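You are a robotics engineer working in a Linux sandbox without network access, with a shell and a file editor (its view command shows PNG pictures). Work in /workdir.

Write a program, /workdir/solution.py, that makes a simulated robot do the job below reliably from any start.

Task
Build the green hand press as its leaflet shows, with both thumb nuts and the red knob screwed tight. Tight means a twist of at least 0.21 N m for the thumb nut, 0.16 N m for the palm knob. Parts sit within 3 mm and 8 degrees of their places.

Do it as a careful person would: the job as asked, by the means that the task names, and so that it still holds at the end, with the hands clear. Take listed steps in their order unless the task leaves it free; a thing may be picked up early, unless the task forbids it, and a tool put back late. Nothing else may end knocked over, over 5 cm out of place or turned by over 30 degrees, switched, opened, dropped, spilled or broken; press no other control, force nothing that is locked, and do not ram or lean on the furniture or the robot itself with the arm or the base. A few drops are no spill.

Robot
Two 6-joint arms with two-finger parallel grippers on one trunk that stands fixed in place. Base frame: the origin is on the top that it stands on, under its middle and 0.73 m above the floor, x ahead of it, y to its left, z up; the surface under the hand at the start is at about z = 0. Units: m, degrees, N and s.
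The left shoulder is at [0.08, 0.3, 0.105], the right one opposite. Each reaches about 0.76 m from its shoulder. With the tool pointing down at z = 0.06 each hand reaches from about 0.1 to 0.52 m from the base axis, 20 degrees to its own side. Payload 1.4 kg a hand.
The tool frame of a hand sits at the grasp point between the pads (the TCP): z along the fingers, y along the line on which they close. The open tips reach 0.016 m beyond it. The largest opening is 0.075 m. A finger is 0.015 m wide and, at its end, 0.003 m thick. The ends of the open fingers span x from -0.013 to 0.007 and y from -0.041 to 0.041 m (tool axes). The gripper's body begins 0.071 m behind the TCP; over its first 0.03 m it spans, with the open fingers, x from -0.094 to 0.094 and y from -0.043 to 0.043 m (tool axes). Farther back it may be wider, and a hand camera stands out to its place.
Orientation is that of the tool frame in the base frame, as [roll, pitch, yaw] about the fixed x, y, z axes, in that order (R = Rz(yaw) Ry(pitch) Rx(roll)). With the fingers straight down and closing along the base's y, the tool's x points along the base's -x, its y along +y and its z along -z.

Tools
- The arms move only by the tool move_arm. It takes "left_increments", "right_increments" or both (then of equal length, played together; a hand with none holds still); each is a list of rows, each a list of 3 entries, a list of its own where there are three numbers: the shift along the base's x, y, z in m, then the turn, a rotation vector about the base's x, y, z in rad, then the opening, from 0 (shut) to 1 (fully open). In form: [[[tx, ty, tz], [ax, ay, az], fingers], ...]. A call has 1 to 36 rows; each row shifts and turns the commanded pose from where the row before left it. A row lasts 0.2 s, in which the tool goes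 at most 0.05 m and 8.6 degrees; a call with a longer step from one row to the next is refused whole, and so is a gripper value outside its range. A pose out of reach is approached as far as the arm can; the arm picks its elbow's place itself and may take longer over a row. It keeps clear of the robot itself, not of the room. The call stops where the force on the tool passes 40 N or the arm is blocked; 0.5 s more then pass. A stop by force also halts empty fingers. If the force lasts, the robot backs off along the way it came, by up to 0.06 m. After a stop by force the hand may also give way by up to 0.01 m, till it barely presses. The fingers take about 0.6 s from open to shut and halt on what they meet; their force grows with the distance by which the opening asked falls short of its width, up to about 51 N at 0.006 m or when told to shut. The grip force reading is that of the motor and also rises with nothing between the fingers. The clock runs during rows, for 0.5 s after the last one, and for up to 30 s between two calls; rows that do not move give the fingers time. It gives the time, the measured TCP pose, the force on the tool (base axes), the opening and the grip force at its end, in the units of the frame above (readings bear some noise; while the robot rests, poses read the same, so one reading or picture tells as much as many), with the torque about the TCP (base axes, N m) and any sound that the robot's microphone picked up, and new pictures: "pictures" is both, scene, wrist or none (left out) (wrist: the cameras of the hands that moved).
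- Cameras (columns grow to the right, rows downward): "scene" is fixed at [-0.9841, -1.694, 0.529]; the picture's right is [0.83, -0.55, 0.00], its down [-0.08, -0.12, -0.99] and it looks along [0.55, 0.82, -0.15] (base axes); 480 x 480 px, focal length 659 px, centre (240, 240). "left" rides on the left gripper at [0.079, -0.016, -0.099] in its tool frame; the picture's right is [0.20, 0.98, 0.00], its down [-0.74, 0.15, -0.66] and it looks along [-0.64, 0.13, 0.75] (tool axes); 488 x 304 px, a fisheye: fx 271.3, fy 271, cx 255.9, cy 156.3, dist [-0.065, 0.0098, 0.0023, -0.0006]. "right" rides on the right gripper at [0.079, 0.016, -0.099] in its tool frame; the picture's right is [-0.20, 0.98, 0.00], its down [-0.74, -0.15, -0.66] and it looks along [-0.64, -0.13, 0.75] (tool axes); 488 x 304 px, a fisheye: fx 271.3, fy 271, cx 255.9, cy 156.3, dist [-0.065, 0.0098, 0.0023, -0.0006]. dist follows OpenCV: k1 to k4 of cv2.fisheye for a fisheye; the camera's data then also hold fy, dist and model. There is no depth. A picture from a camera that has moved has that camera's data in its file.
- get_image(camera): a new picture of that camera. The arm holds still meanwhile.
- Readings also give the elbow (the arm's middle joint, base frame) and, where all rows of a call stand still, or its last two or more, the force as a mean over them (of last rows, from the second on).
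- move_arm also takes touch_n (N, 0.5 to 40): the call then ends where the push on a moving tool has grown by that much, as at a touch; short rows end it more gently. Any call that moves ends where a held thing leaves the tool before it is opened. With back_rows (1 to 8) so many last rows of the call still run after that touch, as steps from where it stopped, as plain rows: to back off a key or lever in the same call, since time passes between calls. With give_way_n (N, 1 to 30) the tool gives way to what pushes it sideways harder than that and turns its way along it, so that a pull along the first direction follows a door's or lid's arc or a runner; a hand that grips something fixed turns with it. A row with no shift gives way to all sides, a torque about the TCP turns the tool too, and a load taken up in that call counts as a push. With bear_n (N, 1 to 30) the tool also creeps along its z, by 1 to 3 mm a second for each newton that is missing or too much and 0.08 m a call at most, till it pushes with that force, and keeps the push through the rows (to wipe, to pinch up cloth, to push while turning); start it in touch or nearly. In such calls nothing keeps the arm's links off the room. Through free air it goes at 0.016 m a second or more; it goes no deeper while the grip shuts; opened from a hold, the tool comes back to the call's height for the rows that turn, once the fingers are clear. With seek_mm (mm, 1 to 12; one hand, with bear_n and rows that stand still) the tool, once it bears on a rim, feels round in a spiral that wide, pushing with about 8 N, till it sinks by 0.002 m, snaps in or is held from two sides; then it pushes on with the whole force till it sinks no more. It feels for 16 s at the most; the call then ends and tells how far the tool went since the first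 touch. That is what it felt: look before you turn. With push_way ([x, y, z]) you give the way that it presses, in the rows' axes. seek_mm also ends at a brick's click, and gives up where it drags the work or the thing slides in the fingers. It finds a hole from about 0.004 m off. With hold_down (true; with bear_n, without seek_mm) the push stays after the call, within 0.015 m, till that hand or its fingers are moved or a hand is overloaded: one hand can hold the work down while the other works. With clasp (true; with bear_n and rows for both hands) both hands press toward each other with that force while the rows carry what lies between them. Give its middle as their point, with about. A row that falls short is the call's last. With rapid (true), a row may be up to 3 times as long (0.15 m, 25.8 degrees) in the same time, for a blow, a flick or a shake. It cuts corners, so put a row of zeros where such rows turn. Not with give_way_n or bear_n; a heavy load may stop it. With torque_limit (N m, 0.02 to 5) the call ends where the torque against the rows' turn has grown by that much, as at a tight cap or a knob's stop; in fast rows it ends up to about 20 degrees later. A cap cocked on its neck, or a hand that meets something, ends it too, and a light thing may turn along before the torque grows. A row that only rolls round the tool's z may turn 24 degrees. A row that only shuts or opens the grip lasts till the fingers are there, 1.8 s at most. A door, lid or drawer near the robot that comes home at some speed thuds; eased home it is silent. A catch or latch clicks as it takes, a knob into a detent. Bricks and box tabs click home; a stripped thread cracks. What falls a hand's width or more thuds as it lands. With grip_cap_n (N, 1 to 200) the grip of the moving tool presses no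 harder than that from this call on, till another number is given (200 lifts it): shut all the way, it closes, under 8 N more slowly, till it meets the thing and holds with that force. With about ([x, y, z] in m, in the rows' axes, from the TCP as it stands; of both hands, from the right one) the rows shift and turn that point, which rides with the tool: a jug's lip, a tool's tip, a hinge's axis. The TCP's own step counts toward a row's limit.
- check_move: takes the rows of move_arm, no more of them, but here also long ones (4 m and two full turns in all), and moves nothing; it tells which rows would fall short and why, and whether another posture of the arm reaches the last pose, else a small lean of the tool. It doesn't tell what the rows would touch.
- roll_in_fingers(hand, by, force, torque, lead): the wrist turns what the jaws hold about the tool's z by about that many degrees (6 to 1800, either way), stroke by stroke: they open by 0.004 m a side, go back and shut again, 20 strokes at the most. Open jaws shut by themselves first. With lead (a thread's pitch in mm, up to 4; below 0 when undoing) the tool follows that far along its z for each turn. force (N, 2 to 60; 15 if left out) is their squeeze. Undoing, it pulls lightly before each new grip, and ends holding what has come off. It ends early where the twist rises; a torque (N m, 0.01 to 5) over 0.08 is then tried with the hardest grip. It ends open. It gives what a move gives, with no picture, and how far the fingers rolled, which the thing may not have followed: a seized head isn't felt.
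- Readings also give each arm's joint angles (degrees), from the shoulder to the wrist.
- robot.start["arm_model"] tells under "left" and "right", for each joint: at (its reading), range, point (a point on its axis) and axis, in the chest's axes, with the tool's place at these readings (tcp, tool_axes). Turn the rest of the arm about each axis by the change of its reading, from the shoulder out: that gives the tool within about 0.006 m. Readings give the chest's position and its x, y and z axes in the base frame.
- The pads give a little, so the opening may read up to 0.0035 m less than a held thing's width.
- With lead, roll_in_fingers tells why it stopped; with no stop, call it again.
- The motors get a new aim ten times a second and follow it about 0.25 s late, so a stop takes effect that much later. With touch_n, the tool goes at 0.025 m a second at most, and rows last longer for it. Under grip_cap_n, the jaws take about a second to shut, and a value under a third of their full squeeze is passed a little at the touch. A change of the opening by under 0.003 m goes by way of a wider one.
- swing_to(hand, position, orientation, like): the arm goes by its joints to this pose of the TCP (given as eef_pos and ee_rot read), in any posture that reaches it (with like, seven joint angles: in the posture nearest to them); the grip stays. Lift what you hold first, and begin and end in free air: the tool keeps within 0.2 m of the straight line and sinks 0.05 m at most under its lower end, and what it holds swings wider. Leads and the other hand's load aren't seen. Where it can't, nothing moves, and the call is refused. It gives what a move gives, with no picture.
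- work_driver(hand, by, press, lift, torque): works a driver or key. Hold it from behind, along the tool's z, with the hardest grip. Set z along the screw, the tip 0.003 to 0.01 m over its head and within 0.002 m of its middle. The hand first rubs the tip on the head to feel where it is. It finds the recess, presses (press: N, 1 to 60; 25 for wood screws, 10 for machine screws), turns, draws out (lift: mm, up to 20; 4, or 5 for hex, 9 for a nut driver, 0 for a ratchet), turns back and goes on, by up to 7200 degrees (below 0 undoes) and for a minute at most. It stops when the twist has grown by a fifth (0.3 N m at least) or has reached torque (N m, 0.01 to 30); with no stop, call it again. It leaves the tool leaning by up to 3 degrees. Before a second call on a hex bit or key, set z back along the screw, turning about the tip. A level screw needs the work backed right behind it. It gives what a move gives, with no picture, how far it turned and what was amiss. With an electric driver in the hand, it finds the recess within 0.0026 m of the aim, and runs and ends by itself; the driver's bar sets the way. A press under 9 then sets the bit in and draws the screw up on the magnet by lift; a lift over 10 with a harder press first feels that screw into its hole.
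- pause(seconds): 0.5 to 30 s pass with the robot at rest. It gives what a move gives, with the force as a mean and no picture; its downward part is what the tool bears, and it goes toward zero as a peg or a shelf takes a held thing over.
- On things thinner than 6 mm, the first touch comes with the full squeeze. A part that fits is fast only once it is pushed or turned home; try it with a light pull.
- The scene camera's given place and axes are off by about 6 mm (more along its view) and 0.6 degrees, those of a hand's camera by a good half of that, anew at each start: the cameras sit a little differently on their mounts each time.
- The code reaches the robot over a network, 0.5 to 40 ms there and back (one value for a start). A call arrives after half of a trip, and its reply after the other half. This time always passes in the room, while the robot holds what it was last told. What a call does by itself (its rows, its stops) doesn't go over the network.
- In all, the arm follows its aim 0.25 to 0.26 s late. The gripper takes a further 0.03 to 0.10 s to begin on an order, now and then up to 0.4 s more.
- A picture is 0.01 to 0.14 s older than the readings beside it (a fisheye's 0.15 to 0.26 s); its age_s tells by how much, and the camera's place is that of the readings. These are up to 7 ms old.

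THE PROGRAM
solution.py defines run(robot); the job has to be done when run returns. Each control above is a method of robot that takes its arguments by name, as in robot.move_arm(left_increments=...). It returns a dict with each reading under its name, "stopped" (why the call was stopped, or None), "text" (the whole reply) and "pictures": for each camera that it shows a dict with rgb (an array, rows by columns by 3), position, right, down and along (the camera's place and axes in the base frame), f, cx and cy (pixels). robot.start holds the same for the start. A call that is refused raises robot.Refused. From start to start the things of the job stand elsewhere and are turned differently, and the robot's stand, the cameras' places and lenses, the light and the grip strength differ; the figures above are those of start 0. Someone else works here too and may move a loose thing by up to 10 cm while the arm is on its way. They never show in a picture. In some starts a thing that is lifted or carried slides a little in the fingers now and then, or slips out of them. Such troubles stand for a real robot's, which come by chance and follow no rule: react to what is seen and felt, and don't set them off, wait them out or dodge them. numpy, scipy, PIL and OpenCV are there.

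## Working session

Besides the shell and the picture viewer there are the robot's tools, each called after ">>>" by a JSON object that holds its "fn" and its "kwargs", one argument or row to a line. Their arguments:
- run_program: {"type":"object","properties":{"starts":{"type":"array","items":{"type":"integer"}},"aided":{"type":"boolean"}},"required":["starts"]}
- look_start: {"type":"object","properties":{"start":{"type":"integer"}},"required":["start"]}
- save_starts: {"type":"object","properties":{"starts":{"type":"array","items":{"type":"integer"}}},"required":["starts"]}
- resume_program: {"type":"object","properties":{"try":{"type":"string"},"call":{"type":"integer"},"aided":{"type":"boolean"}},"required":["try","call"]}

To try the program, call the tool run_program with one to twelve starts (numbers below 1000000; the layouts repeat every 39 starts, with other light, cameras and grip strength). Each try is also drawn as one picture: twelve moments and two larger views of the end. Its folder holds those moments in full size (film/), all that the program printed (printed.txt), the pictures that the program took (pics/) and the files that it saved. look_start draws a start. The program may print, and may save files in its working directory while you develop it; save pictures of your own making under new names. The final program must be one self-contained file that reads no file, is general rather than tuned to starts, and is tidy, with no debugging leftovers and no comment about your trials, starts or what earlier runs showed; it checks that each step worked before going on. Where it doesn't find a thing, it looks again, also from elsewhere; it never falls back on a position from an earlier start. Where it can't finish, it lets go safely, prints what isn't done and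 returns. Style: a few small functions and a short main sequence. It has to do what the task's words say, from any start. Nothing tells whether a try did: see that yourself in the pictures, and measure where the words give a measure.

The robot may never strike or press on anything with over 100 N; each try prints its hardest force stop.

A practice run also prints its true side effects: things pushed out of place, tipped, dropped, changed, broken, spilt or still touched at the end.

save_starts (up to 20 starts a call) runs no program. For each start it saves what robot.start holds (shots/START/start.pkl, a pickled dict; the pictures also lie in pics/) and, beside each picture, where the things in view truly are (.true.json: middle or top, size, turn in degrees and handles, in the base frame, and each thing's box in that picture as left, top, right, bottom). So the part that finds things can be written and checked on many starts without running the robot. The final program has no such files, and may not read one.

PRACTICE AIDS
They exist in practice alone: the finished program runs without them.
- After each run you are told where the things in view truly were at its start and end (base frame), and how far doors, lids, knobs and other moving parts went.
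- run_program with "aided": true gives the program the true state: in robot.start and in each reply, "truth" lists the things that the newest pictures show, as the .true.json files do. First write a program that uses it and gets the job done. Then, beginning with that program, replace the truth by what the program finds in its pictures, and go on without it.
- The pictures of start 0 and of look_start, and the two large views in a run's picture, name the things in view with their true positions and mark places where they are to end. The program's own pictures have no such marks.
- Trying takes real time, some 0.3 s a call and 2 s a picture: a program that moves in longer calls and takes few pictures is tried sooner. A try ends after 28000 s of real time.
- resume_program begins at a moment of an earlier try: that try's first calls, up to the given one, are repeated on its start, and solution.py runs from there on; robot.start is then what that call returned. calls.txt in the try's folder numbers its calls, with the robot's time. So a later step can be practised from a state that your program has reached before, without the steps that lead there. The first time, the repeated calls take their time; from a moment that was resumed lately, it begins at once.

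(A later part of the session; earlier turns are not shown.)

View /workdir/tmp/a.png

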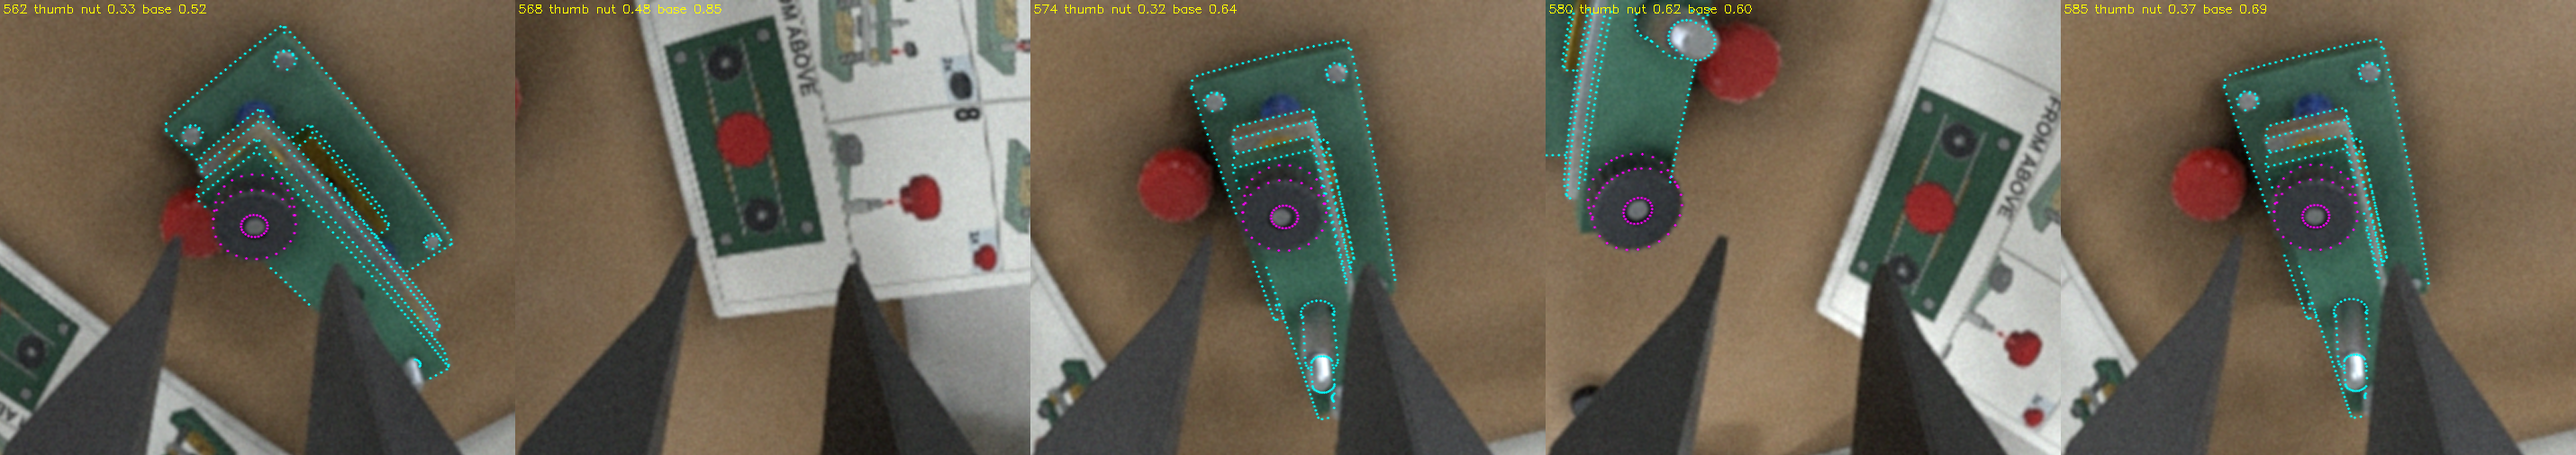

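```bash
cd /workdir; wc -l src/*.py; cat src/90_main.py; cat src/99_run.py
```

```text
  139 src/10_geom.py
  103 src/20_kin.py
  192 src/30_view.py
  184 src/40_parts.py
   51 src/45_room.py
  195 src/50_arm.py
   80 src/60_plan.py
  108 src/70_look.py
  149 src/80_work.py
  181 src/85_fit.py
   70 src/90_main.py
   16 src/99_run.py
 1468 total


# ---------------------------------------------------------------- the job

def back_off(arm):
    """Lifts the hand clear of the press, and sets down what it holds."""
    room = arm.room
    if not arm.load and arm.gap > arm.opening + 5:
        arm.grip(min(arm.gap + 2 * SPARE, 75))
    if room.built and distance([room.built[0].body], arm.tool[:3, 3] * [1, 1, 0]) < 10:
        lowest = (arm.tool @ arm.load.pose)[2, 3] if arm.load else arm.tool[2, 3] - 16
        goal = at(z=max((180 if len(room.built) > 4 else 135) - lowest, 0)) @ arm.tool
        if arm.straight(goal, stride=4, touch_n=15) and arm.load:
            let_go(arm, arm.load.kind, (goal - arm.tool)[2, 3])
    if arm.load:
        put_down(arm)


def retire(arms):
    for arm in arms[::-1]:
        back_off(arm)
        arm.travel(TUCKED)


def seen_on_press(arm, step):
    points = apply(seat_of(step, arm.room.built[0].pose), step.kind.points)
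    return any(on_press(lookout(arm, points, 1, swing, 170), step, 13 if step.twist else 4) is not None
               for swing in [(-112, -20), (20, 112)])


def take_stock(arm, step, brought, thoroughly):
    """After a mishap, tells whether the part that was brought is on the press; if not, finds it on the table."""
    retire(arm.room.arms)
    if brought and seen_on_press(arm, step):
        return True
    to_come = LEAFLET[len(arm.room.built) - 1:]
    if not find_parts(arm, [], [s for s in to_come if thoroughly or s.kind is step.kind]) and brought and not thoroughly:
        raise Trouble(f'a {step.kind.name} is missing')
    return False


def survey(arm):
    for _ in range(3):
        try:
            views, arm.room.built = [], []
            get_bearings(arm, views)
            find_parts(arm, views, LEAFLET)
            arm.room.floor = 15
            return
        except Trouble as trouble:
            print(trouble)
    raise Trouble('the table could not be surveyed')


def do_step(arm, step):
    arm.tried, brought = [], False
    for attempt in range(10):
        try:
            if not (attempt and take_stock(arm, step, brought, attempt % 3 == 0)):
                fetch(arm, step)
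                brought = True
                put_on(arm, step)
            if step.twist:
                screw_down(arm, step)
            if on_press(arm.look(), step, 4) is None:
                raise Trouble(f'the {step.kind.name} is not seen at its home')
            return arm.room.built.append(Part(step.kind, seat_of(step, arm.room.built[0].pose)))
        except Trouble as trouble:
            print(trouble)
    raise Trouble(f'the {step.kind.name} could not be fitted')


def run(robot):
    room = Room()
    left, right = Arm(robot, 'left', room), Arm(robot, 'right', room)
    try:
        right.pass_along(joint_line(right.q, TUCKED))
        survey(left)
        for step in LEAFLET:
            do_step(left, step)
    except (Trouble, robot.Refused) as trouble:
        print(f'{trouble}; not done:', ', '.join(step.kind.name for step in LEAFLET[len(room.built[1:]):]))
    try:
        retire(room.arms)
    except (Trouble, robot.Refused) as trouble:
        print(f'{trouble}; the hands may not be clear')
```

```bash
cd /workdir; cat src/80_work.py
```

```text
# ---------------------------------------------------------------- picking up and putting down

STRAY = 130     # how far from where it was last seen a part is looked for


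def locate(view, part):
    """Corrects a loose part's pose by one picture; it may have been moved, and a spring may have fallen over."""
    room = view.arm.room
    others, found = room.bodies(part), []
    for kind in (SPRING, FALLEN) if part.kind.name == SPRING.name else [part.kind]:
        size = STRAY + norm(kind.points[:, :2], axis=1).max() + 20
        by_colour = candidates(kind, [view], part.pose[:2, 3] + [[-size], [size]], 0.45, others, 0.5)[:3]
        seeds = [(0.42, pose) for _, pose in by_colour if pose[1, 3] < room.wall + 5]
        for least, pose in seeds + [(0.62, part.pose)] * (kind is part.kind):
            spread, moved = [6, 6, 3.5, .008, .008, .001 if kind.round else .08], norm((pose - part.pose)[:2, 3])
            match = fit(view, kind.solids, nearest_turn(pose, part.pose, kind.round), spread, [view.hand] + others)
            if match.quality > least and match.size > 15 and moved < STRAY:
                found.append((match.quality - 0.002 * moved, kind, nearest_turn(match.pose, part.pose, kind.round)))
    if not found:
        raise Trouble(f'the {part.kind.name} is not where it was seen')
    _, part.kind, part.pose = max(found, key=lambda f: f[0])


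def inspect(arm, part):
    """Takes a closer look at a part and at the table round it."""
    view = lookout(arm, apply(part.pose, part.kind.points), 1, near=200)
    locate(view, part)
    arm.room.chart([view])


def approach(arm, part, grip, above):
    """Comes down to the posture above the part, looking on the way; tells whether the grip still serves."""
    kind, points, descent = part.kind, apply(part.pose, part.kind.points), arm.climb(above)[::-1]
    sees = in_view(arm, descent, points, 4).mean(1) > 0.6
    arm.tried.append(above)

    def moved():
        return part.kind is not kind or norm(apply(part.pose, kind.points) - points, axis=1).max() > 12

    if not sees[0]:
        inspect(arm, part)
        if moved():
            return False
    arm.travel(descent[0])
    if sees[0]:
        locate(arm.look(), part)
    if moved() or not arm.allows([*descent, arm.solve(part.pose @ grip, above)[0]]):
        return False
    arm.pass_along(descent)
    if sees[-1]:
        locate(arm.look(), part)
    return not moved()


def reach_for(arm, kind, goal):
    """Lowers the open fingers round a part."""
    arm.settle(at(z=kind.hover - 24) @ goal, within=1.5)
    if not arm.straight(goal, stride=6):
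        arm.send([at(*0.8 * (goal - arm.tool)[:3, 3].clip(-4, 4)) @ arm.aim] * 2)
    if (arm.tool - goal)[2, 3] > 4:
        let_go(arm, kind, kind.hover)
        raise Trouble(f'the hand did not get down to the {kind.name}')


def squared(kind, held):
    """A part's pose in the hand, once the pads have turned it parallel to them and moved it between them."""
    up = held[:3, 2]
    held = frame(turn(np.cross(up, unit(up * [1, 0, 1]))), PINCH) @ at(*-PINCH) @ held
    return at(y=-(held @ at(z=kind.pinch))[1, 3]) @ held


def pick(arm, part, grip):
    kind = part.kind
    reach_for(arm, kind, part.pose @ grip)
    held = squared(kind, inv(arm.tool) @ part.pose)
    held = nearest_turn(held, np.eye(4), True) if kind.round else held
    arm.grip(0, grip_cap_n=200)
    if not kind.width - 5 < arm.gap < kind.width + 2:
        let_go(arm, kind, kind.hover)
        raise Trouble(f'the fingers did not close on the {kind.name}')
    arm.load = Part(SPRING, held @ LYING) if kind is FALLEN else Part(kind, held)
    arm.room.loose.remove(part)
    arm.straight(at(z=kind.hover) @ part.pose @ grip, stride=10)


def let_go(arm, kind, rise):
    """Opens the fingers and lifts them clear."""
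    arm.load = None
    arm.open_for(kind)
    arm.straight(at(z=rise) @ arm.tool, stride=10)


def put_down(arm):
    """Sets what the hand holds on a free spot of the table."""
    kind, grips = arm.load.kind, inv(arm.load.pose)[None]
    spots = turned(free_spot(arm, None), True)
    spare, postures = rate(arm, kind, spots, grips, kind.hover)
    best = (spare[0] - 3 * abs(postures[0, :, 5])).argmax()
    descent = arm.climb(postures[0, best])[::-1]
    arm.travel(descent[0])
    arm.pass_along(descent)
    arm.straight(at(z=8) @ spots[best] @ grips[0], stride=12)
    arm.straight(at(z=-5) @ spots[best] @ grips[0], stride=2, touch_n=5)
    arm.room.loose.append(Part(kind, spots[best]))
    let_go(arm, kind, kind.hover)


def pass_over(arm, part):
    """Has the other arm set a part where both arms reach it; tells whether that was worth a try."""
    helper = arm.room.arms[1]
    arm.travel(TUCKED)
    if choose_grip(helper, part)[0] < -3:
        return False
    if helper.chain is helper.as_read:
        get_bearings(helper, [])
    helper.open_for(part.kind)
    for _ in range(4):
        merit, grip, above, _ = choose_grip(helper, part)
        if merit > -3 and approach(helper, part, grip, above):
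            pick(helper, part, grip)
            put_down(helper)
            break
    helper.travel(TUCKED)
    return True


def fetch(arm, step):
    """Picks up a part for the step, in a grip that serves to fit it."""
    inspected = []
    arm.open_for(step.kind)
    for _ in range(12):
        options = [(*choose_grip(arm, part, step), part) for part in arm.room.loose if part.kind.name == step.kind.name]
        if not options:
            raise Trouble(f'no {step.kind.name} was found')
        merit, grip, above, direct, part = max(options, key=lambda o: o[0] + 20 * o[3])
        if merit < 2 and part not in inspected:
            inspect(arm, part)
            inspected.append(part)
        elif merit < -3 and pass_over(arm, part):
            continue
        elif merit < -10:
            raise Trouble(f'the {step.kind.name} is out of reach')
        elif approach(arm, part, grip, above):
            pick(arm, part, grip)
            if direct:
                return
            put_down(arm)
    raise Trouble(f'no good grip on the {step.kind.name}')
```

```bash
cd /workdir; cat src/85_fit.py src/70_look.py
```

```text
# ---------------------------------------------------------------- fitting a part to the press

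def fit_press(view, covers):
    """The base's pose by one picture, in which the covers hide some of the press."""
    solids, rounds = view.arm.room.press()
    return fit(view, solids, view.arm.room.built[0].pose, [4, 4, 3, .008, .008, .01], [view.hand] + covers + rounds).pose


def fit_load(view, load):
    """Where the held part is: about where it was, unless the picture shows clearly that it has slid in the fingers."""
    covers = [view.hand] + [part.body for part in view.arm.room.built]
    firm, loose = [2, 2, 2, .03, .03, .03], [5, 5, 5, .1, .1, .1]
    if load.kind.round:
        firm, loose = [2, 0.5, 2, .001, .001, .001], [5, 0.5, 5, .01, .15, .001]
    stayed = fit(view, load.kind.solids, view.tool @ load.pose, firm, covers)
    slides = [(0, 0, 0)] + list(product((-6, 6), (-4, 4), (-0.1, 0.1))) * int(stayed.quality < 0.62)
    slid = max((fit(view, load.kind.solids, view.tool @ frame(turn([0, tilt, 0]), (x, 0, z)) @ load.pose, loose, covers, 1)
                for x, z, tilt in slides), key=lambda f: f.quality)
    return slid.pose if slid.quality > stayed.quality + 0.12 else stayed.pose


def sight(arm, step):
    """Measures the held part and the press in one picture; returns the part's home."""
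    view = arm.look()
    held = fit_load(view, arm.load)
    arm.load.pose = inv(view.tool) @ held
    return nearest_turn(seat_of(step, fit_press(view, [(step.kind.solids, held)])), held, step.kind.round)


def offset(arm, home):
    """Where the held part is from its home."""
    return (arm.tool @ arm.load.pose - home)[:3, 3]


def line_up(arm, step, home, height, aside):
    """Brings the held part's underside to this height, a little aside of its home; returns that home as last seen."""
    for _ in range(3):
        arm.settle(at(*aside) @ home @ at(z=height - step.z) @ inv(arm.load.pose), arm.load.pose[:3, 3], 0.9)
        home = sight(arm, step)
        if norm((offset(arm, home) - aside)[:2]) < 1.2:
            break
    return home


def lower(arm, step, home, height, **options):
    """Lowers the held part's underside to this height; returns the height that it reaches."""
    arm.straight(home @ at(z=height - step.z) @ inv(arm.load.pose), arm.load.pose[:3, 3], **options)
    return offset(arm, home)[2] + step.z


def next_aside(misses):
    """Where a hole most likely is, from where it was seen, given the places where it was not."""
    spots = grid([(-6, -6), (6.1, 6.1)], 0, 0.25)
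    chance = np.exp(-norm(spots, axis=-1) / 1.2)
    for miss in misses:
        chance *= 1 - 0.85 * np.exp(-(norm((spots - miss)[..., :2], axis=-1) / 1.4) ** 4)
    return spots.reshape(-1, 3)[cv2.GaussianBlur(chance, (0, 0), 3).argmax()]


def pass_gate(arm, step, home, gate):
    """Lowers the held part past a place where it can catch; if it does, tries again a little aside.

    A part that has caught is at a known height, which tells how far off the camera is along its line of sight.
    A screwed part goes in only a short way, so it is first made to catch.
    """
    misses, drifts, through = [], [], gate - 5.2
    for attempt in range(20):
        probing = step.twist > 0 and attempt == 0
        aside = next_aside(misses) + (np.median(drifts, 0) if drifts else 5 * probing * arm.tool[:3, 1])
        home = line_up(arm, step, home, gate + 3, aside)
        if lower(arm, step, at(*aside) @ home, gate - 4, stride=2) < gate - 1 or step.twist:
            lower(arm, step, at(*aside) @ home, gate - 8, stride=2)
        seen = offset(arm, sight(arm, step))
        if seen[2] + step.z < through and not probing:
            return at(*aside) @ home
        ray = (arm.tool @ arm.load.pose - arm.view.pose)[:3, 3]
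        drifts.append(ray / ray[2] * np.clip(seen[2] + step.z - gate, -5, 4))
        misses.append(seen - drifts[-1])
        through = gate + np.median(drifts, 0)[2] - 2.8
        lower(arm, step, at(*aside) @ home, gate + 6)
    raise Trouble(f'the {step.kind.name} did not go on')


def put_on(arm, step):
    """Slides the held part down to its home, or stands it on the start of its thread."""
    (spare,), (postures,) = rate_seat(arm, step, inv(arm.load.pose)[None])
    arm.travel(postures[(spare - 2 * abs(postures[:, 5])).argmax()])
    home = sight(arm, step)
    for gate in step.gates:
        home = pass_gate(arm, step, home, gate)
    for _ in range(3 * (gate > step.z + 12 and not step.twist)):
        reached = lower(arm, step, home, step.z - 3, stride=4, touch_n=15)
        if reached < step.z + 7:
            break
        home = pass_gate(arm, step, home, reached)
    let_go(arm, step.kind, rise_of(step) + 10)


def on_press(view, step, play):
    """The step's home by this picture, if it shows the part there or at most play above; else None."""
    kind, built = step.kind, [part.body for part in view.arm.room.built]
    home = seat_of(step, fit_press(view, [(kind.solids, seat_of(step, built[0][1]) @ at(z=play / 2))]))
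    spread = [1, 1, 4, .01, .01, .001 if kind.round else .01]
    found = max((fit(view, kind.solids, home @ at(z=z), spread, [view.hand] + built) for z in range(0, play, 4)),
                key=lambda f: f.quality)
    shown = (view.mask([(kind.solids[:1], found.pose)]) > 0) & (view.mask([view.hand]) == 0)
    coloured = view.colours[kind.colour][shown].sum() / (shown.sum() + 1)
    if found.quality > 0.4 and coloured > 0.3 and norm((found.pose - home)[:3, 3]) < play:
        return home


# ---------------------------------------------------------------- screwing

HOLD = 3                # how much higher than its grip at home the fingers take a screwed part
TWIST_DOUBT = 0.27      # N m that the joints' friction may add to the reading


def longest_stroke(arm, step):
    """The grip in which the hand can turn the part farthest, the posture to start from, and that angle in degrees."""
    grips, dislike = holds(step.kind)
    seats = turned(seat_of(step, arm.room.built[0].pose) @ at(z=HOLD), True)
    spare, postures = rate(arm, step.kind, seats, grips, 4)
    good = (spare > min(spare.max() - 3, 4)) & (abs(postures[..., 5]) < 108 * DEG)
    runs = np.cumprod([np.roll(good, k, 1) for k in range(22)], axis=0).sum(0)
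    i, j = np.unravel_index((runs - 5 * dislike[:, None] - abs(postures[..., 5])).argmax(), runs.shape)
    return grips[i], postures[i, j], 10 * (runs[i, j] - 1)


class Screwing:
    """A part that stands on its thread, and the hand that turns it. Angles are degrees, clockwise."""

    def __init__(self, arm, step):
        self.arm, self.kind = arm, step.kind
        self.grip, posture, self.stroke = longest_stroke(arm, step)
        arm.room.loose.append(Part(step.kind, seat_of(step, arm.room.built[0].pose) @ at(z=8)))
        arm.open_for(step.kind)
        arm.travel(arm.solve(at(z=38) @ arm.chain.tool(posture), posture)[0])
        arm.room.loose.pop()
        home = on_press(arm.look(), step, 13)
        if home is None:
            raise Trouble(f'the {step.kind.name} is not on its thread')
        self.axis = nearest_turn(home @ at(z=HOLD), arm.chain.tool(posture) @ inv(self.grip), True)
        reach_for(arm, step.kind, self.axis @ self.grip)
        arm.settle(self.axis @ self.grip, within=1)

    def swivel(self, angle, press=0, **options):
        pose = inv(self.axis) @ self.arm.tool @ inv(self.grip)
        now = (70 - np.arctan2(pose[1, 0], pose[0, 0]) / DEG) % 360 - 70, pose[2, 3]
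        goals = [self.axis @ at(z=z, yaw=-a * DEG) @ self.grip for a, z in np.linspace(now, (angle, -press), 25)]
        return self.arm.follow(self.arm.solve(np.array(goals))[0], **options)

    def take_hold(self, force):
        self.arm.open_for(self.kind)
        self.swivel(0, stride=120, rapid=True)
        self.arm.grip(0, grip_cap_n=force)
        if abs(self.arm.gap - self.kind.width) > 5:
            raise Trouble(f'the fingers did not close on the {self.kind.name}')

    def run_down(self):
        """One quick stroke with a light grip; tells whether it met resistance."""
        self.take_hold(22)
        return self.swivel(self.stroke, press=2.5, stride=120, rapid=True, torque_limit=0.13)

    def tighten(self, twist):
        """Turns on in small steps with the hardest grip; tells whether the twist was reached."""
        self.take_hold(200)
        for angle in range(2, 60, 2):
            before = self.arm.torque[2]
            if self.swivel(angle, stride=40) or (angle > 20 and self.arm.torque[2] < 0.1):
                return False
            if (before + self.arm.torque[2]) / 2 > twist + TWIST_DOUBT:
                return True


def screw_down(arm, step):
    screwing = Screwing(arm, step)
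    for turns in np.arange(0, 10, screwing.stroke / 360):
        if (screwing.run_down() or turns > 7) and screwing.tighten(step.twist):
            return let_go(arm, step.kind, 38)
    raise Trouble(f'the {step.kind.name} did not get tight')
# ---------------------------------------------------------------- looking round

KIT_SPREAD = 350    # things farther than this from the base are likely to belong to something else


def in_view(arm, postures, points, border):
    """Which of the points the camera shows from each posture, so many pixels clear of the frame and the hand."""
    view = arm.view
    pixels = view.lens.project(apply(inv(arm.chain.tool(postures) @ arm.mount), points))
    hand = cv2.dilate(view.mask([(palm(arm.gap) + fingers(arm.gap, FINGER[::2]), view.tool)]), np.ones((2 * border + 1,) * 2))
    return view.lens.shows(pixels, border) & (cv2.remap(hand, np.float32(pixels), None, cv2.INTER_NEAREST) == 0)


def lookout(arm, points, need, swing=(-112, 112), near=260):
    """Takes a picture from where the camera sees most of the points; near is as close as is of use."""
    low, high = np.array([(-80, -28, 45, 30, -60, swing[0]), (80, 55, 118, 84, 60, swing[1])]) * DEG
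    q = DICE.uniform(low, high, (2500, 6)).clip(*arm.limits)
    q = q[abs(arm.chain.tool(q)[:, 2, 3] - 260) < 110]
    q = q[arm.clearance(q, floor=110) > 30]
    rays = (arm.chain.tool(q) @ arm.mount)[:, None, :3, 3] - points
    gain = (near / norm(rays, axis=-1).clip(near) * unit(rays)[..., 2]) ** 2 * need
    for best in np.argsort(-(gain * in_view(arm, q, points, 13)).sum(1))[:4] if len(q) else ():
        with suppress(Trouble):
            arm.travel(q[best])
            return arm.look()
    raise Trouble('the camera could not be brought to look')


def scan(arm, views, count):
    """Adds pictures of those parts of the table that the views show least well."""
    room = arm.room
    edge = distance_transform_edt(~(room.free & (room.cells[..., 1] < room.wall))) * room.CELL
    points = room.cells[::6, ::6][edge[::6, ::6] < 70]
    points = points[(points[:, 0] > 20) & (points[:, 1] > -240)]
    for _ in range(count):
        seen = from_above(views, points[None], 'table')[1][0] if views else 0
        views.append(lookout(arm, points, np.exp(-2.5 * seen) + np.zeros(len(points))))


def wake(arm):
    """Raises the hand and finds its fingers in the camera's picture."""
    raised = frame(pointing(0, 22 * DEG), arm.as_read.home_tool[:3, 3] + [-10, 0, 65])
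    arm.travel(arm.solve(raised)[0])
    fits = []
    for opening in (75, 55, 38):
        arm.grip(opening)
        fits.append(fit_fingers(arm.look()))
    arm.grip(0)
    arm.mount = inv(max(fits, key=lambda f: f.quality).M)
    return [f for f in fits if f.quality > 0.5] or fits


def fit_base(view):
    """The base as one picture shows it, if it shows it well."""
    room, solids = view.arm.room, BASE.solids
    if room.built:
        known, solids = room.built[0].pose, room.press()[0]
        poses = [pose for _, pose in candidates(BASE, [view], known[:2, 3] + [[-150], [150]], 0.1)[:1]] + [known]
    else:
        poses = [pose for _, pose in candidates(BASE, [view], TABLE, 0.45)[:1]]
    fits = [fit(view, solids, nearest_turn(pose, poses[-1], False), [15, 15, 15, .06, .06, .06], [view.hand], 5)
            for pose in poses]
    return sorted((f for f in fits if f.quality > 0.5 and f.size > 130), key=lambda f: f.quality)[-1:]


def get_bearings(arm, views):
    """Finds the base, and calibrates the arm by looking at it from several sides."""
    room, finger_fits, base_fits = arm.room, wake(arm), []
    known = arm is not room.arms[0]
    while not room.built:
        if len(views) > 15:
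            raise Trouble('the base was not found')
        scan(arm, views, 1)
        base_fits = fit_base(views[-1])
        room.built = [Part(BASE, f.pose) for f in base_fits]
    base = room.built[0]
    for swing in [(-112, -55), (-30, 30), (55, 112), (-75, -15), (15, 75), (-112, 112), (-112, 112)]:
        views.append(lookout(arm, apply(base.pose, BASE.points[::4]), 1, swing, 220))
        base_fits += fit_base(views[-1])
        if base_fits:
            pose = calibrate(arm, finger_fits, base_fits, base.pose, 0.1 if known else 100)
            base.pose = base.pose if known else pose
        if len(base_fits) == 6:
            break
    if len(base_fits) < 3:
        raise Trouble('the base could not be measured')


def find_parts(arm, views, steps):
    """Looks over the table till the parts for these steps are found, or all of it has been seen several times.

    Tells whether all were found. Parts of other kinds are taken to lie where they did.
    """
    room, names = arm.room, [step.kind.name for step in steps]
    others = [part for part in room.loose if part.kind.name not in names]
    for count, least in zip((4, 2, 2, 2, 2, 2), (0.5, 0.5, 0.45, 0.4, 0.35, 0.3)):
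        scan(arm, views, count)
        room.loose = others.copy()
        for kind in (RAM, BRIDGE, DIE, KNOB, COLLAR, NUT, SPRING, FALLEN):
            missing = max(names.count(kind.name) - sum(p.kind.name == kind.name for p in room.loose), 0)
            found = [(score - 0.003 * max(norm((pose - room.built[0].pose)[:2, 3]) - KIT_SPREAD, 0), pose)
                     for score, pose in (candidates(kind, views, TABLE, least, room.bodies()) if missing else ())]
            found.sort(key=lambda f: -f[0])
            room.loose += [Part(kind, pose) for score, pose in found[:missing] if score > least]
        room.chart(views)
        if len(room.loose) == len(others + steps):
            return True
    return False
```

```bash
cd /workdir; cat src/40_parts.py src/45_room.py src/60_plan.py
```

```text
# ---------------------------------------------------------------- the kit

TINTS = dict(green=(-1, 1, 0), yellow=(0, 1, -1), blue=(-1, 0, 1), red=(1, -1, 0), black=(-1, 0, .5), steel=(0, 0, 0))


@dataclass(eq=False)
class Kind:
    """A sort of part. Its origin is the middle of its underside, and its length runs along x."""
    name: str
    colour: str
    level: float        # the height at which its outline shows from above
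    width: float        # across the fingers
    pinch: float        # the height at which the fingertips hold it
    solids: list
    round: bool = False

    def __post_init__(self):
        self.solids[0].tint = TINTS[self.colour]
        self.points = np.concatenate([np.linspace(s.starts, s.ends, 1 if len(s.corners) > 16 else 9).reshape(-1, 3)[::3]
                                      for s in self.solids if not s.rim])
        self.hover = self.points[:, 2].max() - self.pinch + 38      # how far over its grip the hand stops to look


def rims(z, *holes):
    return [rod(x, 0, [(z, r)]) for x, r in holes]


BASE = Kind('base', 'green', 17, 0, 0,
            [box(79.6, 39.5, [(0, 1.7), (1.7, 0), (16.7, 0), (18.4, 1.7)])]
            + [rod(x, y, [(18.4, 5.3), (20.85, 5.3)], (1, -1, 0), 6) for x in (-68, 68) for y in (-30.1, 30.1)]
            + [rod(x, 0, [(18.4, 3), (23, 3), (29, 1.8)]) for x in (-25, 25)]
            + [rod(x, 0, [(18.4, 7), (94.6, 7), (96, 5.6)]) for x in (-55, 55)]
            + [rod(x, 0, [(96, 3.85), (119.6, 3.85), (121, 2.45)]) for x in (-55, 55)])
DIE = Kind('die', 'yellow', 14, 36, 10.5, [box(33.7, 17.7, [(0.2, 0), (15.8, 0)])] + rims(16, (-25, 3.4), (25, 3.4)))
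SPRING = Kind('spring', 'blue', 25, 19, 35, [rod(0, 0, [(0.8, 9.15), (49.2, 9.15)])], True)
SPRING.solids[0].sharp[:] = False       # only its outline is fitted
LYING = frame(turn([0, np.pi / 2, 0]), (-25, 0, 9.3))
FALLEN = Kind('spring', 'blue', 10, 19, 8, [SPRING.solids[0].moved(LYING)])
RAM = Kind('ram', 'steel', 24, 12, 34,
           [box(69.75, 15.75, [(10.2, 0), (23.8, 0)]), box(24, 14, [(0, 0), (10, 0)]), rod(0, 0, [(24, 6), (76.5, 6), (77.5, 5)]),
            rod(0, 0, [(77.5, 3.87), (88, 3.87), (89, 2.9)])] + rims(24, (-55, 7.35), (55, 7.35)))
COLLAR = Kind('collar', 'yellow', 10, 24, 8, [rod(0, 0, [(0.2, 11.8), (11.8, 11.8)])] + rims(12, (0, 7.6)), True)
BRIDGE = Kind('bridge', 'green', 11, 28, 8, [box(69.75, 13.75, [(0.2, 0), (11.8, 0)])] + rims(12, (-55, 4.5), (0, 6.75), (55, 4.5)))
NUT = Kind('thumb nut', 'black', 10, 28, 8.5, [rod(0, 0, [(3, 13.45), (13.8, 13.45)])] + rims(14, (0, 4.3)), True)
KNOB = Kind('knob', 'red', 20, 39, 9,
            [rod(0, 0, [(12, 19.25), (24, 19.25), (27, 16), (29, 8)]), rod(0, 0, [(0, 12), (12, 12)])], True)


@dataclass(eq=False)
class Step:
    kind: Kind
    x: float            # its place along the base
    z: float            # the height of its underside when it is home
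    gates: tuple        # the heights of its underside at which it can catch on a pin's end or shoulder
    twist: float = 0    # N m, for a part that is screwed on


LEAFLET = [Step(DIE, 0, 18.4, (29,)),
           Step(SPRING, -55, 18.4, (121, 96)), Step(SPRING, 55, 18.4, (121, 96)),
           Step(RAM, 0, 58, (111, 86)),
           Step(COLLAR, -55, 82, (121, 96)), Step(COLLAR, 55, 82, (121, 96)),
           Step(BRIDGE, 0, 96, (147, 135.5, 121)),
           Step(NUT, -55, 108, (121,), 0.21), Step(NUT, 55, 108, (121,), 0.21),
           Step(KNOB, 0, 136, (147,), 0.16)]


@dataclass(eq=False)
class Part:
    kind: Kind
    pose: np.ndarray

    @property
    def body(self):
        return self.kind.solids, self.pose


# ---------------------------------------------------------------- finding things on the table

TABLE = np.array([(-20, -320), (740, 900)])     # the corners of the region that is searched
CELL = 2.5


def grid(corners, z, cell=CELL):
    x, y = np.meshgrid(*(np.arange(a, b, cell) for a, b in np.transpose(corners)), indexing='ij')
    return np.stack([x, y, z + 0 * x], -1)


def from_above(views, points, *colours):
    """For each colour, the share of the views that show it at each point; and how well the point is seen."""
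    counts = 0
    for view in views:
        masks, pixels = view.colours, np.float32(view.pixels(points))
        layers = np.float32(np.stack([masks[c] & masks['usable'] for c in ('usable',) + colours], -1))
        sharpness = (300 / norm(points - view.pose[:3, 3], axis=-1, keepdims=True)) ** 3
        counts = counts + cv2.remap(layers, pixels, None, cv2.INTER_LINEAR) * sharpness
    return *np.moveaxis(counts[..., 1:] / (counts[..., :1] + 1e-6), -1, 0), counts[..., 0]


def stencils(kind, pose, eye):
    """The cells that the part's body covers as seen from the eye, and a band round them."""
    def cells(solid):
        rays = apply(pose, solid.corners) - eye
        return (eye + rays * (kind.level - eye[2]) / rays[:, 2:])[:, 1::-1] / CELL

    def draw(solid, value):
        cv2.fillConvexPoly(body, cv2.convexHull(np.int32((cells(solid) + size) * 16)), value, shift=4)
    size = int(abs(cells(kind.solids[0])).max()) + 6
    body = np.zeros((2 * size + 1, 2 * size + 1), np.uint8)
    draw(kind.solids[0], 1)
    away = cv2.distanceTransform(1 - body, cv2.DIST_L2, 5) * CELL
    core, band = cv2.distanceTransform(body, cv2.DIST_L2, 5) > 1, (away > 3) & (away < 11)
    for solid in kind.solids:
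        if solid.rim:
            draw(solid, 0)
    core = core & (body > 0)
    return np.float32(core / core.sum()), np.float32(band / band.sum())


def candidates(kind, views, corners, least, others=(), backdrop=0):
    """Places clear of the others where something has the kind's colour and outline: (score, pose), best first.

    Bare table round it counts in full, any other backdrop as given.
    """
    points = grid(corners, kind.level)
    own, bare, seen = from_above(views, points, kind.colour, 'table')
    if kind is SPRING and len(views) > 1:      # it stands tall, so its colour must show at its foot and its top too
        own = np.min([own] + [from_above(views, grid(corners, z), kind.colour)[0] for z in (8, 42)], axis=0)
    evidence = np.float32([2 * own - 1, np.maximum(bare, backdrop) - own]) * (seen > 0.02)
    eye = views[0].pose[:3, 3] - [*np.mean(corners, 0), 0] if len(views) == 1 else np.array([0, 0, 1e6])

    def score(yaw):
        inside, outside = (cv2.filter2D(e, -1, stencil, borderType=cv2.BORDER_CONSTANT).clip(0)
                           for e, stencil in zip(evidence, stencils(kind, at(yaw=yaw), eye)))
        return np.sqrt(inside * outside)
    yaws = [0] if kind.round else np.arange(0, 180, 5) * DEG
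    scores = np.array([score(yaw) for yaw in yaws])
    best, found = scores.max(0), []
    while best.max() > least:
        i, j = np.unravel_index(best.argmax(), best.shape)
        found.append((best[i, j], at(*points[i, j, :2], 0, yaws[scores[:, i, j].argmax()])))
        best[distance([(kind.solids[:1], found[-1][1])], points) < 15] = 0
    core = kind.points * [0.5, 0.5, 0] + [0, 0, 11]
    return [(score, pose) for score, pose in found
            if distance(others, apply(pose, core)).min() > 1 and distance([STAND], pose[:3, 3] + [0, 0, 11]) > -3]


def table_hue(view):
    """The logarithms of red over green and green over blue, for the table that fills the top of the view."""
    hues = -np.diff(np.log(view.image[:120] + 4)).reshape(-1, 2)
    return np.median(hues[(hues > 0.12).all(1)], axis=0)


# ---------------------------------------------------------------- calibration

def calibrate(arm, finger_fits, base_fits, first, doubt):
    """Sets the arm's joint offsets and its camera's mount so that the fits agree.

    Returns the base's pose, which was first taken to be as given, to within doubt.
    """
    def scales(fits, jitter):
        spreads = [inv(f.firmness + 1e-3 * np.eye(6)) + np.diag(np.square(jitter)) for f in fits]
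        return inv(np.linalg.cholesky(spreads)), inv([f.M for f in fits])

    hand_scales, hands = scales(finger_fits, [.2, .2, .2, .003, .003, .003])
    base_scales, bases = scales(base_fits, [.8, .8, .8, .004, .004, .004])
    postures = np.array([f.view.q for f in base_fits])
    spread = np.r_[np.array([.5, .4, .4, 3, 3, 3]) * DEG, [2] * 3, [3.5] * 3, [0.5 * DEG] * 3, doubt, doubt, doubt / 200]

    def unpack(x):
        offsets, shift, mount, (dx, dy, yaw) = np.split(x * spread, [6, 9, 15])
        base = at(*first[:2, 3] + [dx, dy], 0, np.arctan2(first[1, 0], first[0, 0]) + yaw)
        return arm.as_read.corrected(offsets, shift), arm.given_mount @ twist(mount), base

    def misses(x):
        chain, mount, base = unpack(x)
        return np.r_[x, (hand_scales @ untwist(hands @ inv(mount))[..., None]).ravel(),
                     (base_scales @ untwist(bases @ inv(chain.tool(postures) @ mount) @ base)[..., None]).ravel()]

    x = least_squares(misses, 0 * spread, loss='soft_l1').x
    arm.chain, arm.mount, base = unpack(least_squares(misses, x, loss='cauchy', f_scale=2).x)
    return base


# ---------------------------------------------------------------- the space round the robot

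class Room:
    """The parts that have been found, and what else stands on the table."""
    CELL = 5

    def __init__(self):
        self.arms, self.built, self.loose = [], [], []
        self.floor = 120    # the hands stay over this height till the parts are known
        self.cells = grid(TABLE, 0, self.CELL)
        x, y = self.cells[..., 0], self.cells[..., 1]
        self.bare = np.zeros(x.shape, bool)
        self.keep_off((x < 440) & (y > -100) & (y < 430))

    def keep_off(self, free):
        """Takes whatever is not free table for an obstacle: the side wall, leaning leaflets, or things that stand about."""
        x, y = self.cells[..., 0], self.cells[..., 1]
        self.wall = np.quantile(np.where(free, y, 0).max(1)[(x[:, 0] > 100) & (x[:, 0] < 420)], 0.7) + self.CELL / 2
        _, patches = cv2.connectedComponents(np.uint8(free | (x < 150) | (y > self.wall - 15)), connectivity=4)
        self.free = free = cv2.morphologyEx(np.uint8(patches == patches[0, 0]), cv2.MORPH_CLOSE, np.ones((5, 5))) > 0
        depth = x - np.maximum.accumulate(np.where(free, x, 0), axis=0)
        table_behind = np.logical_or.accumulate(free[::-1], axis=0)[::-1]
        heights = np.where(free, -1, np.where(table_behind, 70, np.minimum(20 + 1.4 * depth, 280)))
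        self.field = np.float32(distance_transform_edt(np.arange(0, 380, self.CELL) > heights[..., None]) * self.CELL)

    def chart(self, views):
        for view in views:
            table = cv2.morphologyEx(np.uint8(view.colours['bare']), cv2.MORPH_OPEN, np.ones((5, 5), np.uint8))
            self.bare |= (cv2.remap(table, np.float32(view.pixels(self.cells)), None, cv2.INTER_NEAREST) > 0) & (
                norm(self.cells - view.pose[:3, 3], axis=-1) < 600)
        for part in self.built[:1] + self.loose:
            self.bare |= distance([part.body], self.cells + [0, 0, part.kind.level]) < 14
        self.keep_off(self.bare)

    def bodies(self, without=None):
        return [part.body for part in self.built + self.loose if part is not without]

    def press(self):
        """The parts of the press that sit exactly, as solids in the base's axes; and those with play, as bodies."""
        into_base, with_play = inv(self.built[0].pose), [p for p in self.built if p.kind in (SPRING, COLLAR)]
        return ([s.moved(into_base @ p.pose) for p in self.built if p not in with_play for s in p.kind.solids],
                [p.body for p in with_play])

    def distance(self, points, arm, without=None):
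        """How far each point is from anything but the table, this arm and the given part."""
        bodies = self.bodies(without) + [(other.outline(), np.eye(4)) for other in self.arms if other is not arm]
        index = np.moveaxis(points - self.cells[0, 0], -1, 0) / self.CELL
        return np.min([distance(bodies, points), self.wall - points[..., 1],
                       map_coordinates(self.field, index, order=1, mode='nearest') - self.CELL], axis=0)


# ---------------------------------------------------------------- choosing how to hold things

def holds(kind):
    """Poses of the tool on a part, in the part's axes, and how much each is disliked."""
    yaws = np.arange(0, 180, 15) if kind is RAM else [0]
    shifts = {DIE: (-16, -8, 0, 8, 16), BRIDGE: (-20, 0, 20), FALLEN: [16]}.get(kind, [0])
    poses, dislike = [], []
    for yaw, pitch, shift in product(yaws, np.arange(-35, 56, 5), shifts):
        axes = pointing(yaw * DEG, pitch * DEG)
        lowest = (([(7.3, 0, 16), (-5.4, 0, 16), (-29.5, 0, -11.5)] - PINCH) @ axes[2]).min()
        pinch = shift, 0, max(kind.pinch, 24 * (kind is RAM) + 1.8 - lowest)
        poses.append(frame(axes, pinch - axes @ PINCH))
        dislike.append(0.1 * abs(pitch) + 0.1 * max(-pitch, 0) + 0.15 * abs(shift))
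    return np.array(poses), np.array(dislike)


def turned(pose, freely):
    """The poses that differ from this one by a turn about its upright axis that doesn't matter."""
    return np.array([pose @ at(yaw=yaw * DEG) for yaw in range(0, 360, 10 if freely else 180)])


def rate(arm, kind, poses, grips, rise, without=None):
    """The room to spare for each grip on a part at each pose and on the way up from there; and the postures up there."""
    goals = poses @ grips[:, None]
    q, lean, miss = arm.solve(goals)
    within = (lean < 3 * DEG) & (miss < 1)
    spare = np.full(within.shape, -50.)
    spare[within] = 12 - 3 * lean[within] / DEG - 0.3 * (abs(q[within, 5]) / DEG - 95).clip(0)
    for height in np.linspace(0, rise, 4) if within.any() else ():
        q[within], lean, miss = arm.solve(at(z=height) @ goals[within], q[within])
        room = arm.clearance(q[within], kind.width + 2 * SPARE, without)
        spare[within] = np.min([spare[within], room, 12 - lean / DEG - 3 * miss], axis=0)
    return spare, q


def rise_of(step):
    """How far above its home a part is first held."""
    return max(step.gates[0], 111) + 12 - step.z


def seat_of(step, base):
    return base @ at(step.x, 0, step.z)


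def rate_seat(arm, step, grips):
    seats = turned(seat_of(step, arm.room.built[0].pose) @ at(z=4), step.kind.round)
    return rate(arm, step.kind, seats, grips, rise_of(step) - 4)


def free_spot(arm, part):
    """The place that is farthest from other things, within easy reach of this arm and of the one that builds."""
    points = arm.room.cells[::3, ::3] + [0, 0, 12]
    strain = np.max([abs(norm((points - a.chain.points[0])[..., :2], axis=-1) - 330) for a in (arm, arm.room.arms[0])], 0)
    room = arm.room.distance(points, arm, part) - 0.1 * strain - (strain - 90).clip(0) - 1e3 * (points[..., 0] < 170)
    return at(*points[np.unravel_index(room.argmax(), room.shape)][:2])


def choose_grip(arm, part, step=None):
    """The best grip on the part: its merit, the grip, the posture above it, and whether it also serves for the step.

    In a tight place the hand may lean sideways; the part then tips a little as the fingers shut.
    Postures that have been tried for this step count against a grip.
    """
    kind, (grips, dislike) = part.kind, holds(part.kind)
    poses, direct = turned(part.pose, kind.round), False
    leans = np.repeat([0] if kind is RAM else [0, -10, 10], len(poses))
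    tips = frame(turn(np.outer(leans, [DEG, 0, 0])), np.outer(abs(leans), [0, 0, 0.15]) + [0, 0, kind.pinch])
    poses = np.resize(poses, tips.shape) @ tips @ at(z=-kind.pinch)
    here, postures = rate(arm, kind, poses, grips, kind.hover, part)
    if step and kind is step.kind:
        there = rate_seat(arm, step, grips)[0].max(1) - 4 * kind.round * (dislike - 2).clip(0)
        direct = np.minimum(here - 0.3 * abs(leans), there[:, None]).max() > min(there.max() - 1.5, 3)
    if not direct:
        spots = turned(free_spot(arm, part), True) @ (inv(LYING) if kind is FALLEN else np.eye(4))
        there = rate(arm, kind, spots, grips, kind.hover, part)[0].max(1)
    merit = np.minimum(here, there[:, None]) + 0.1 * (here + there[:, None]) - 0.7 * dislike[:, None] - 0.3 * abs(leans)
    merit -= sum(3 * np.exp(-(abs(postures - q).max(-1) / (15 * DEG)) ** 2) for q in arm.tried)
    i, j = np.unravel_index((merit - 0.5 * abs(postures[..., 5])).argmax(), merit.shape)
    return min(here[i, j], there[i]), inv(part.pose) @ poses[j] @ grips[i], postures[i, j], direct
```

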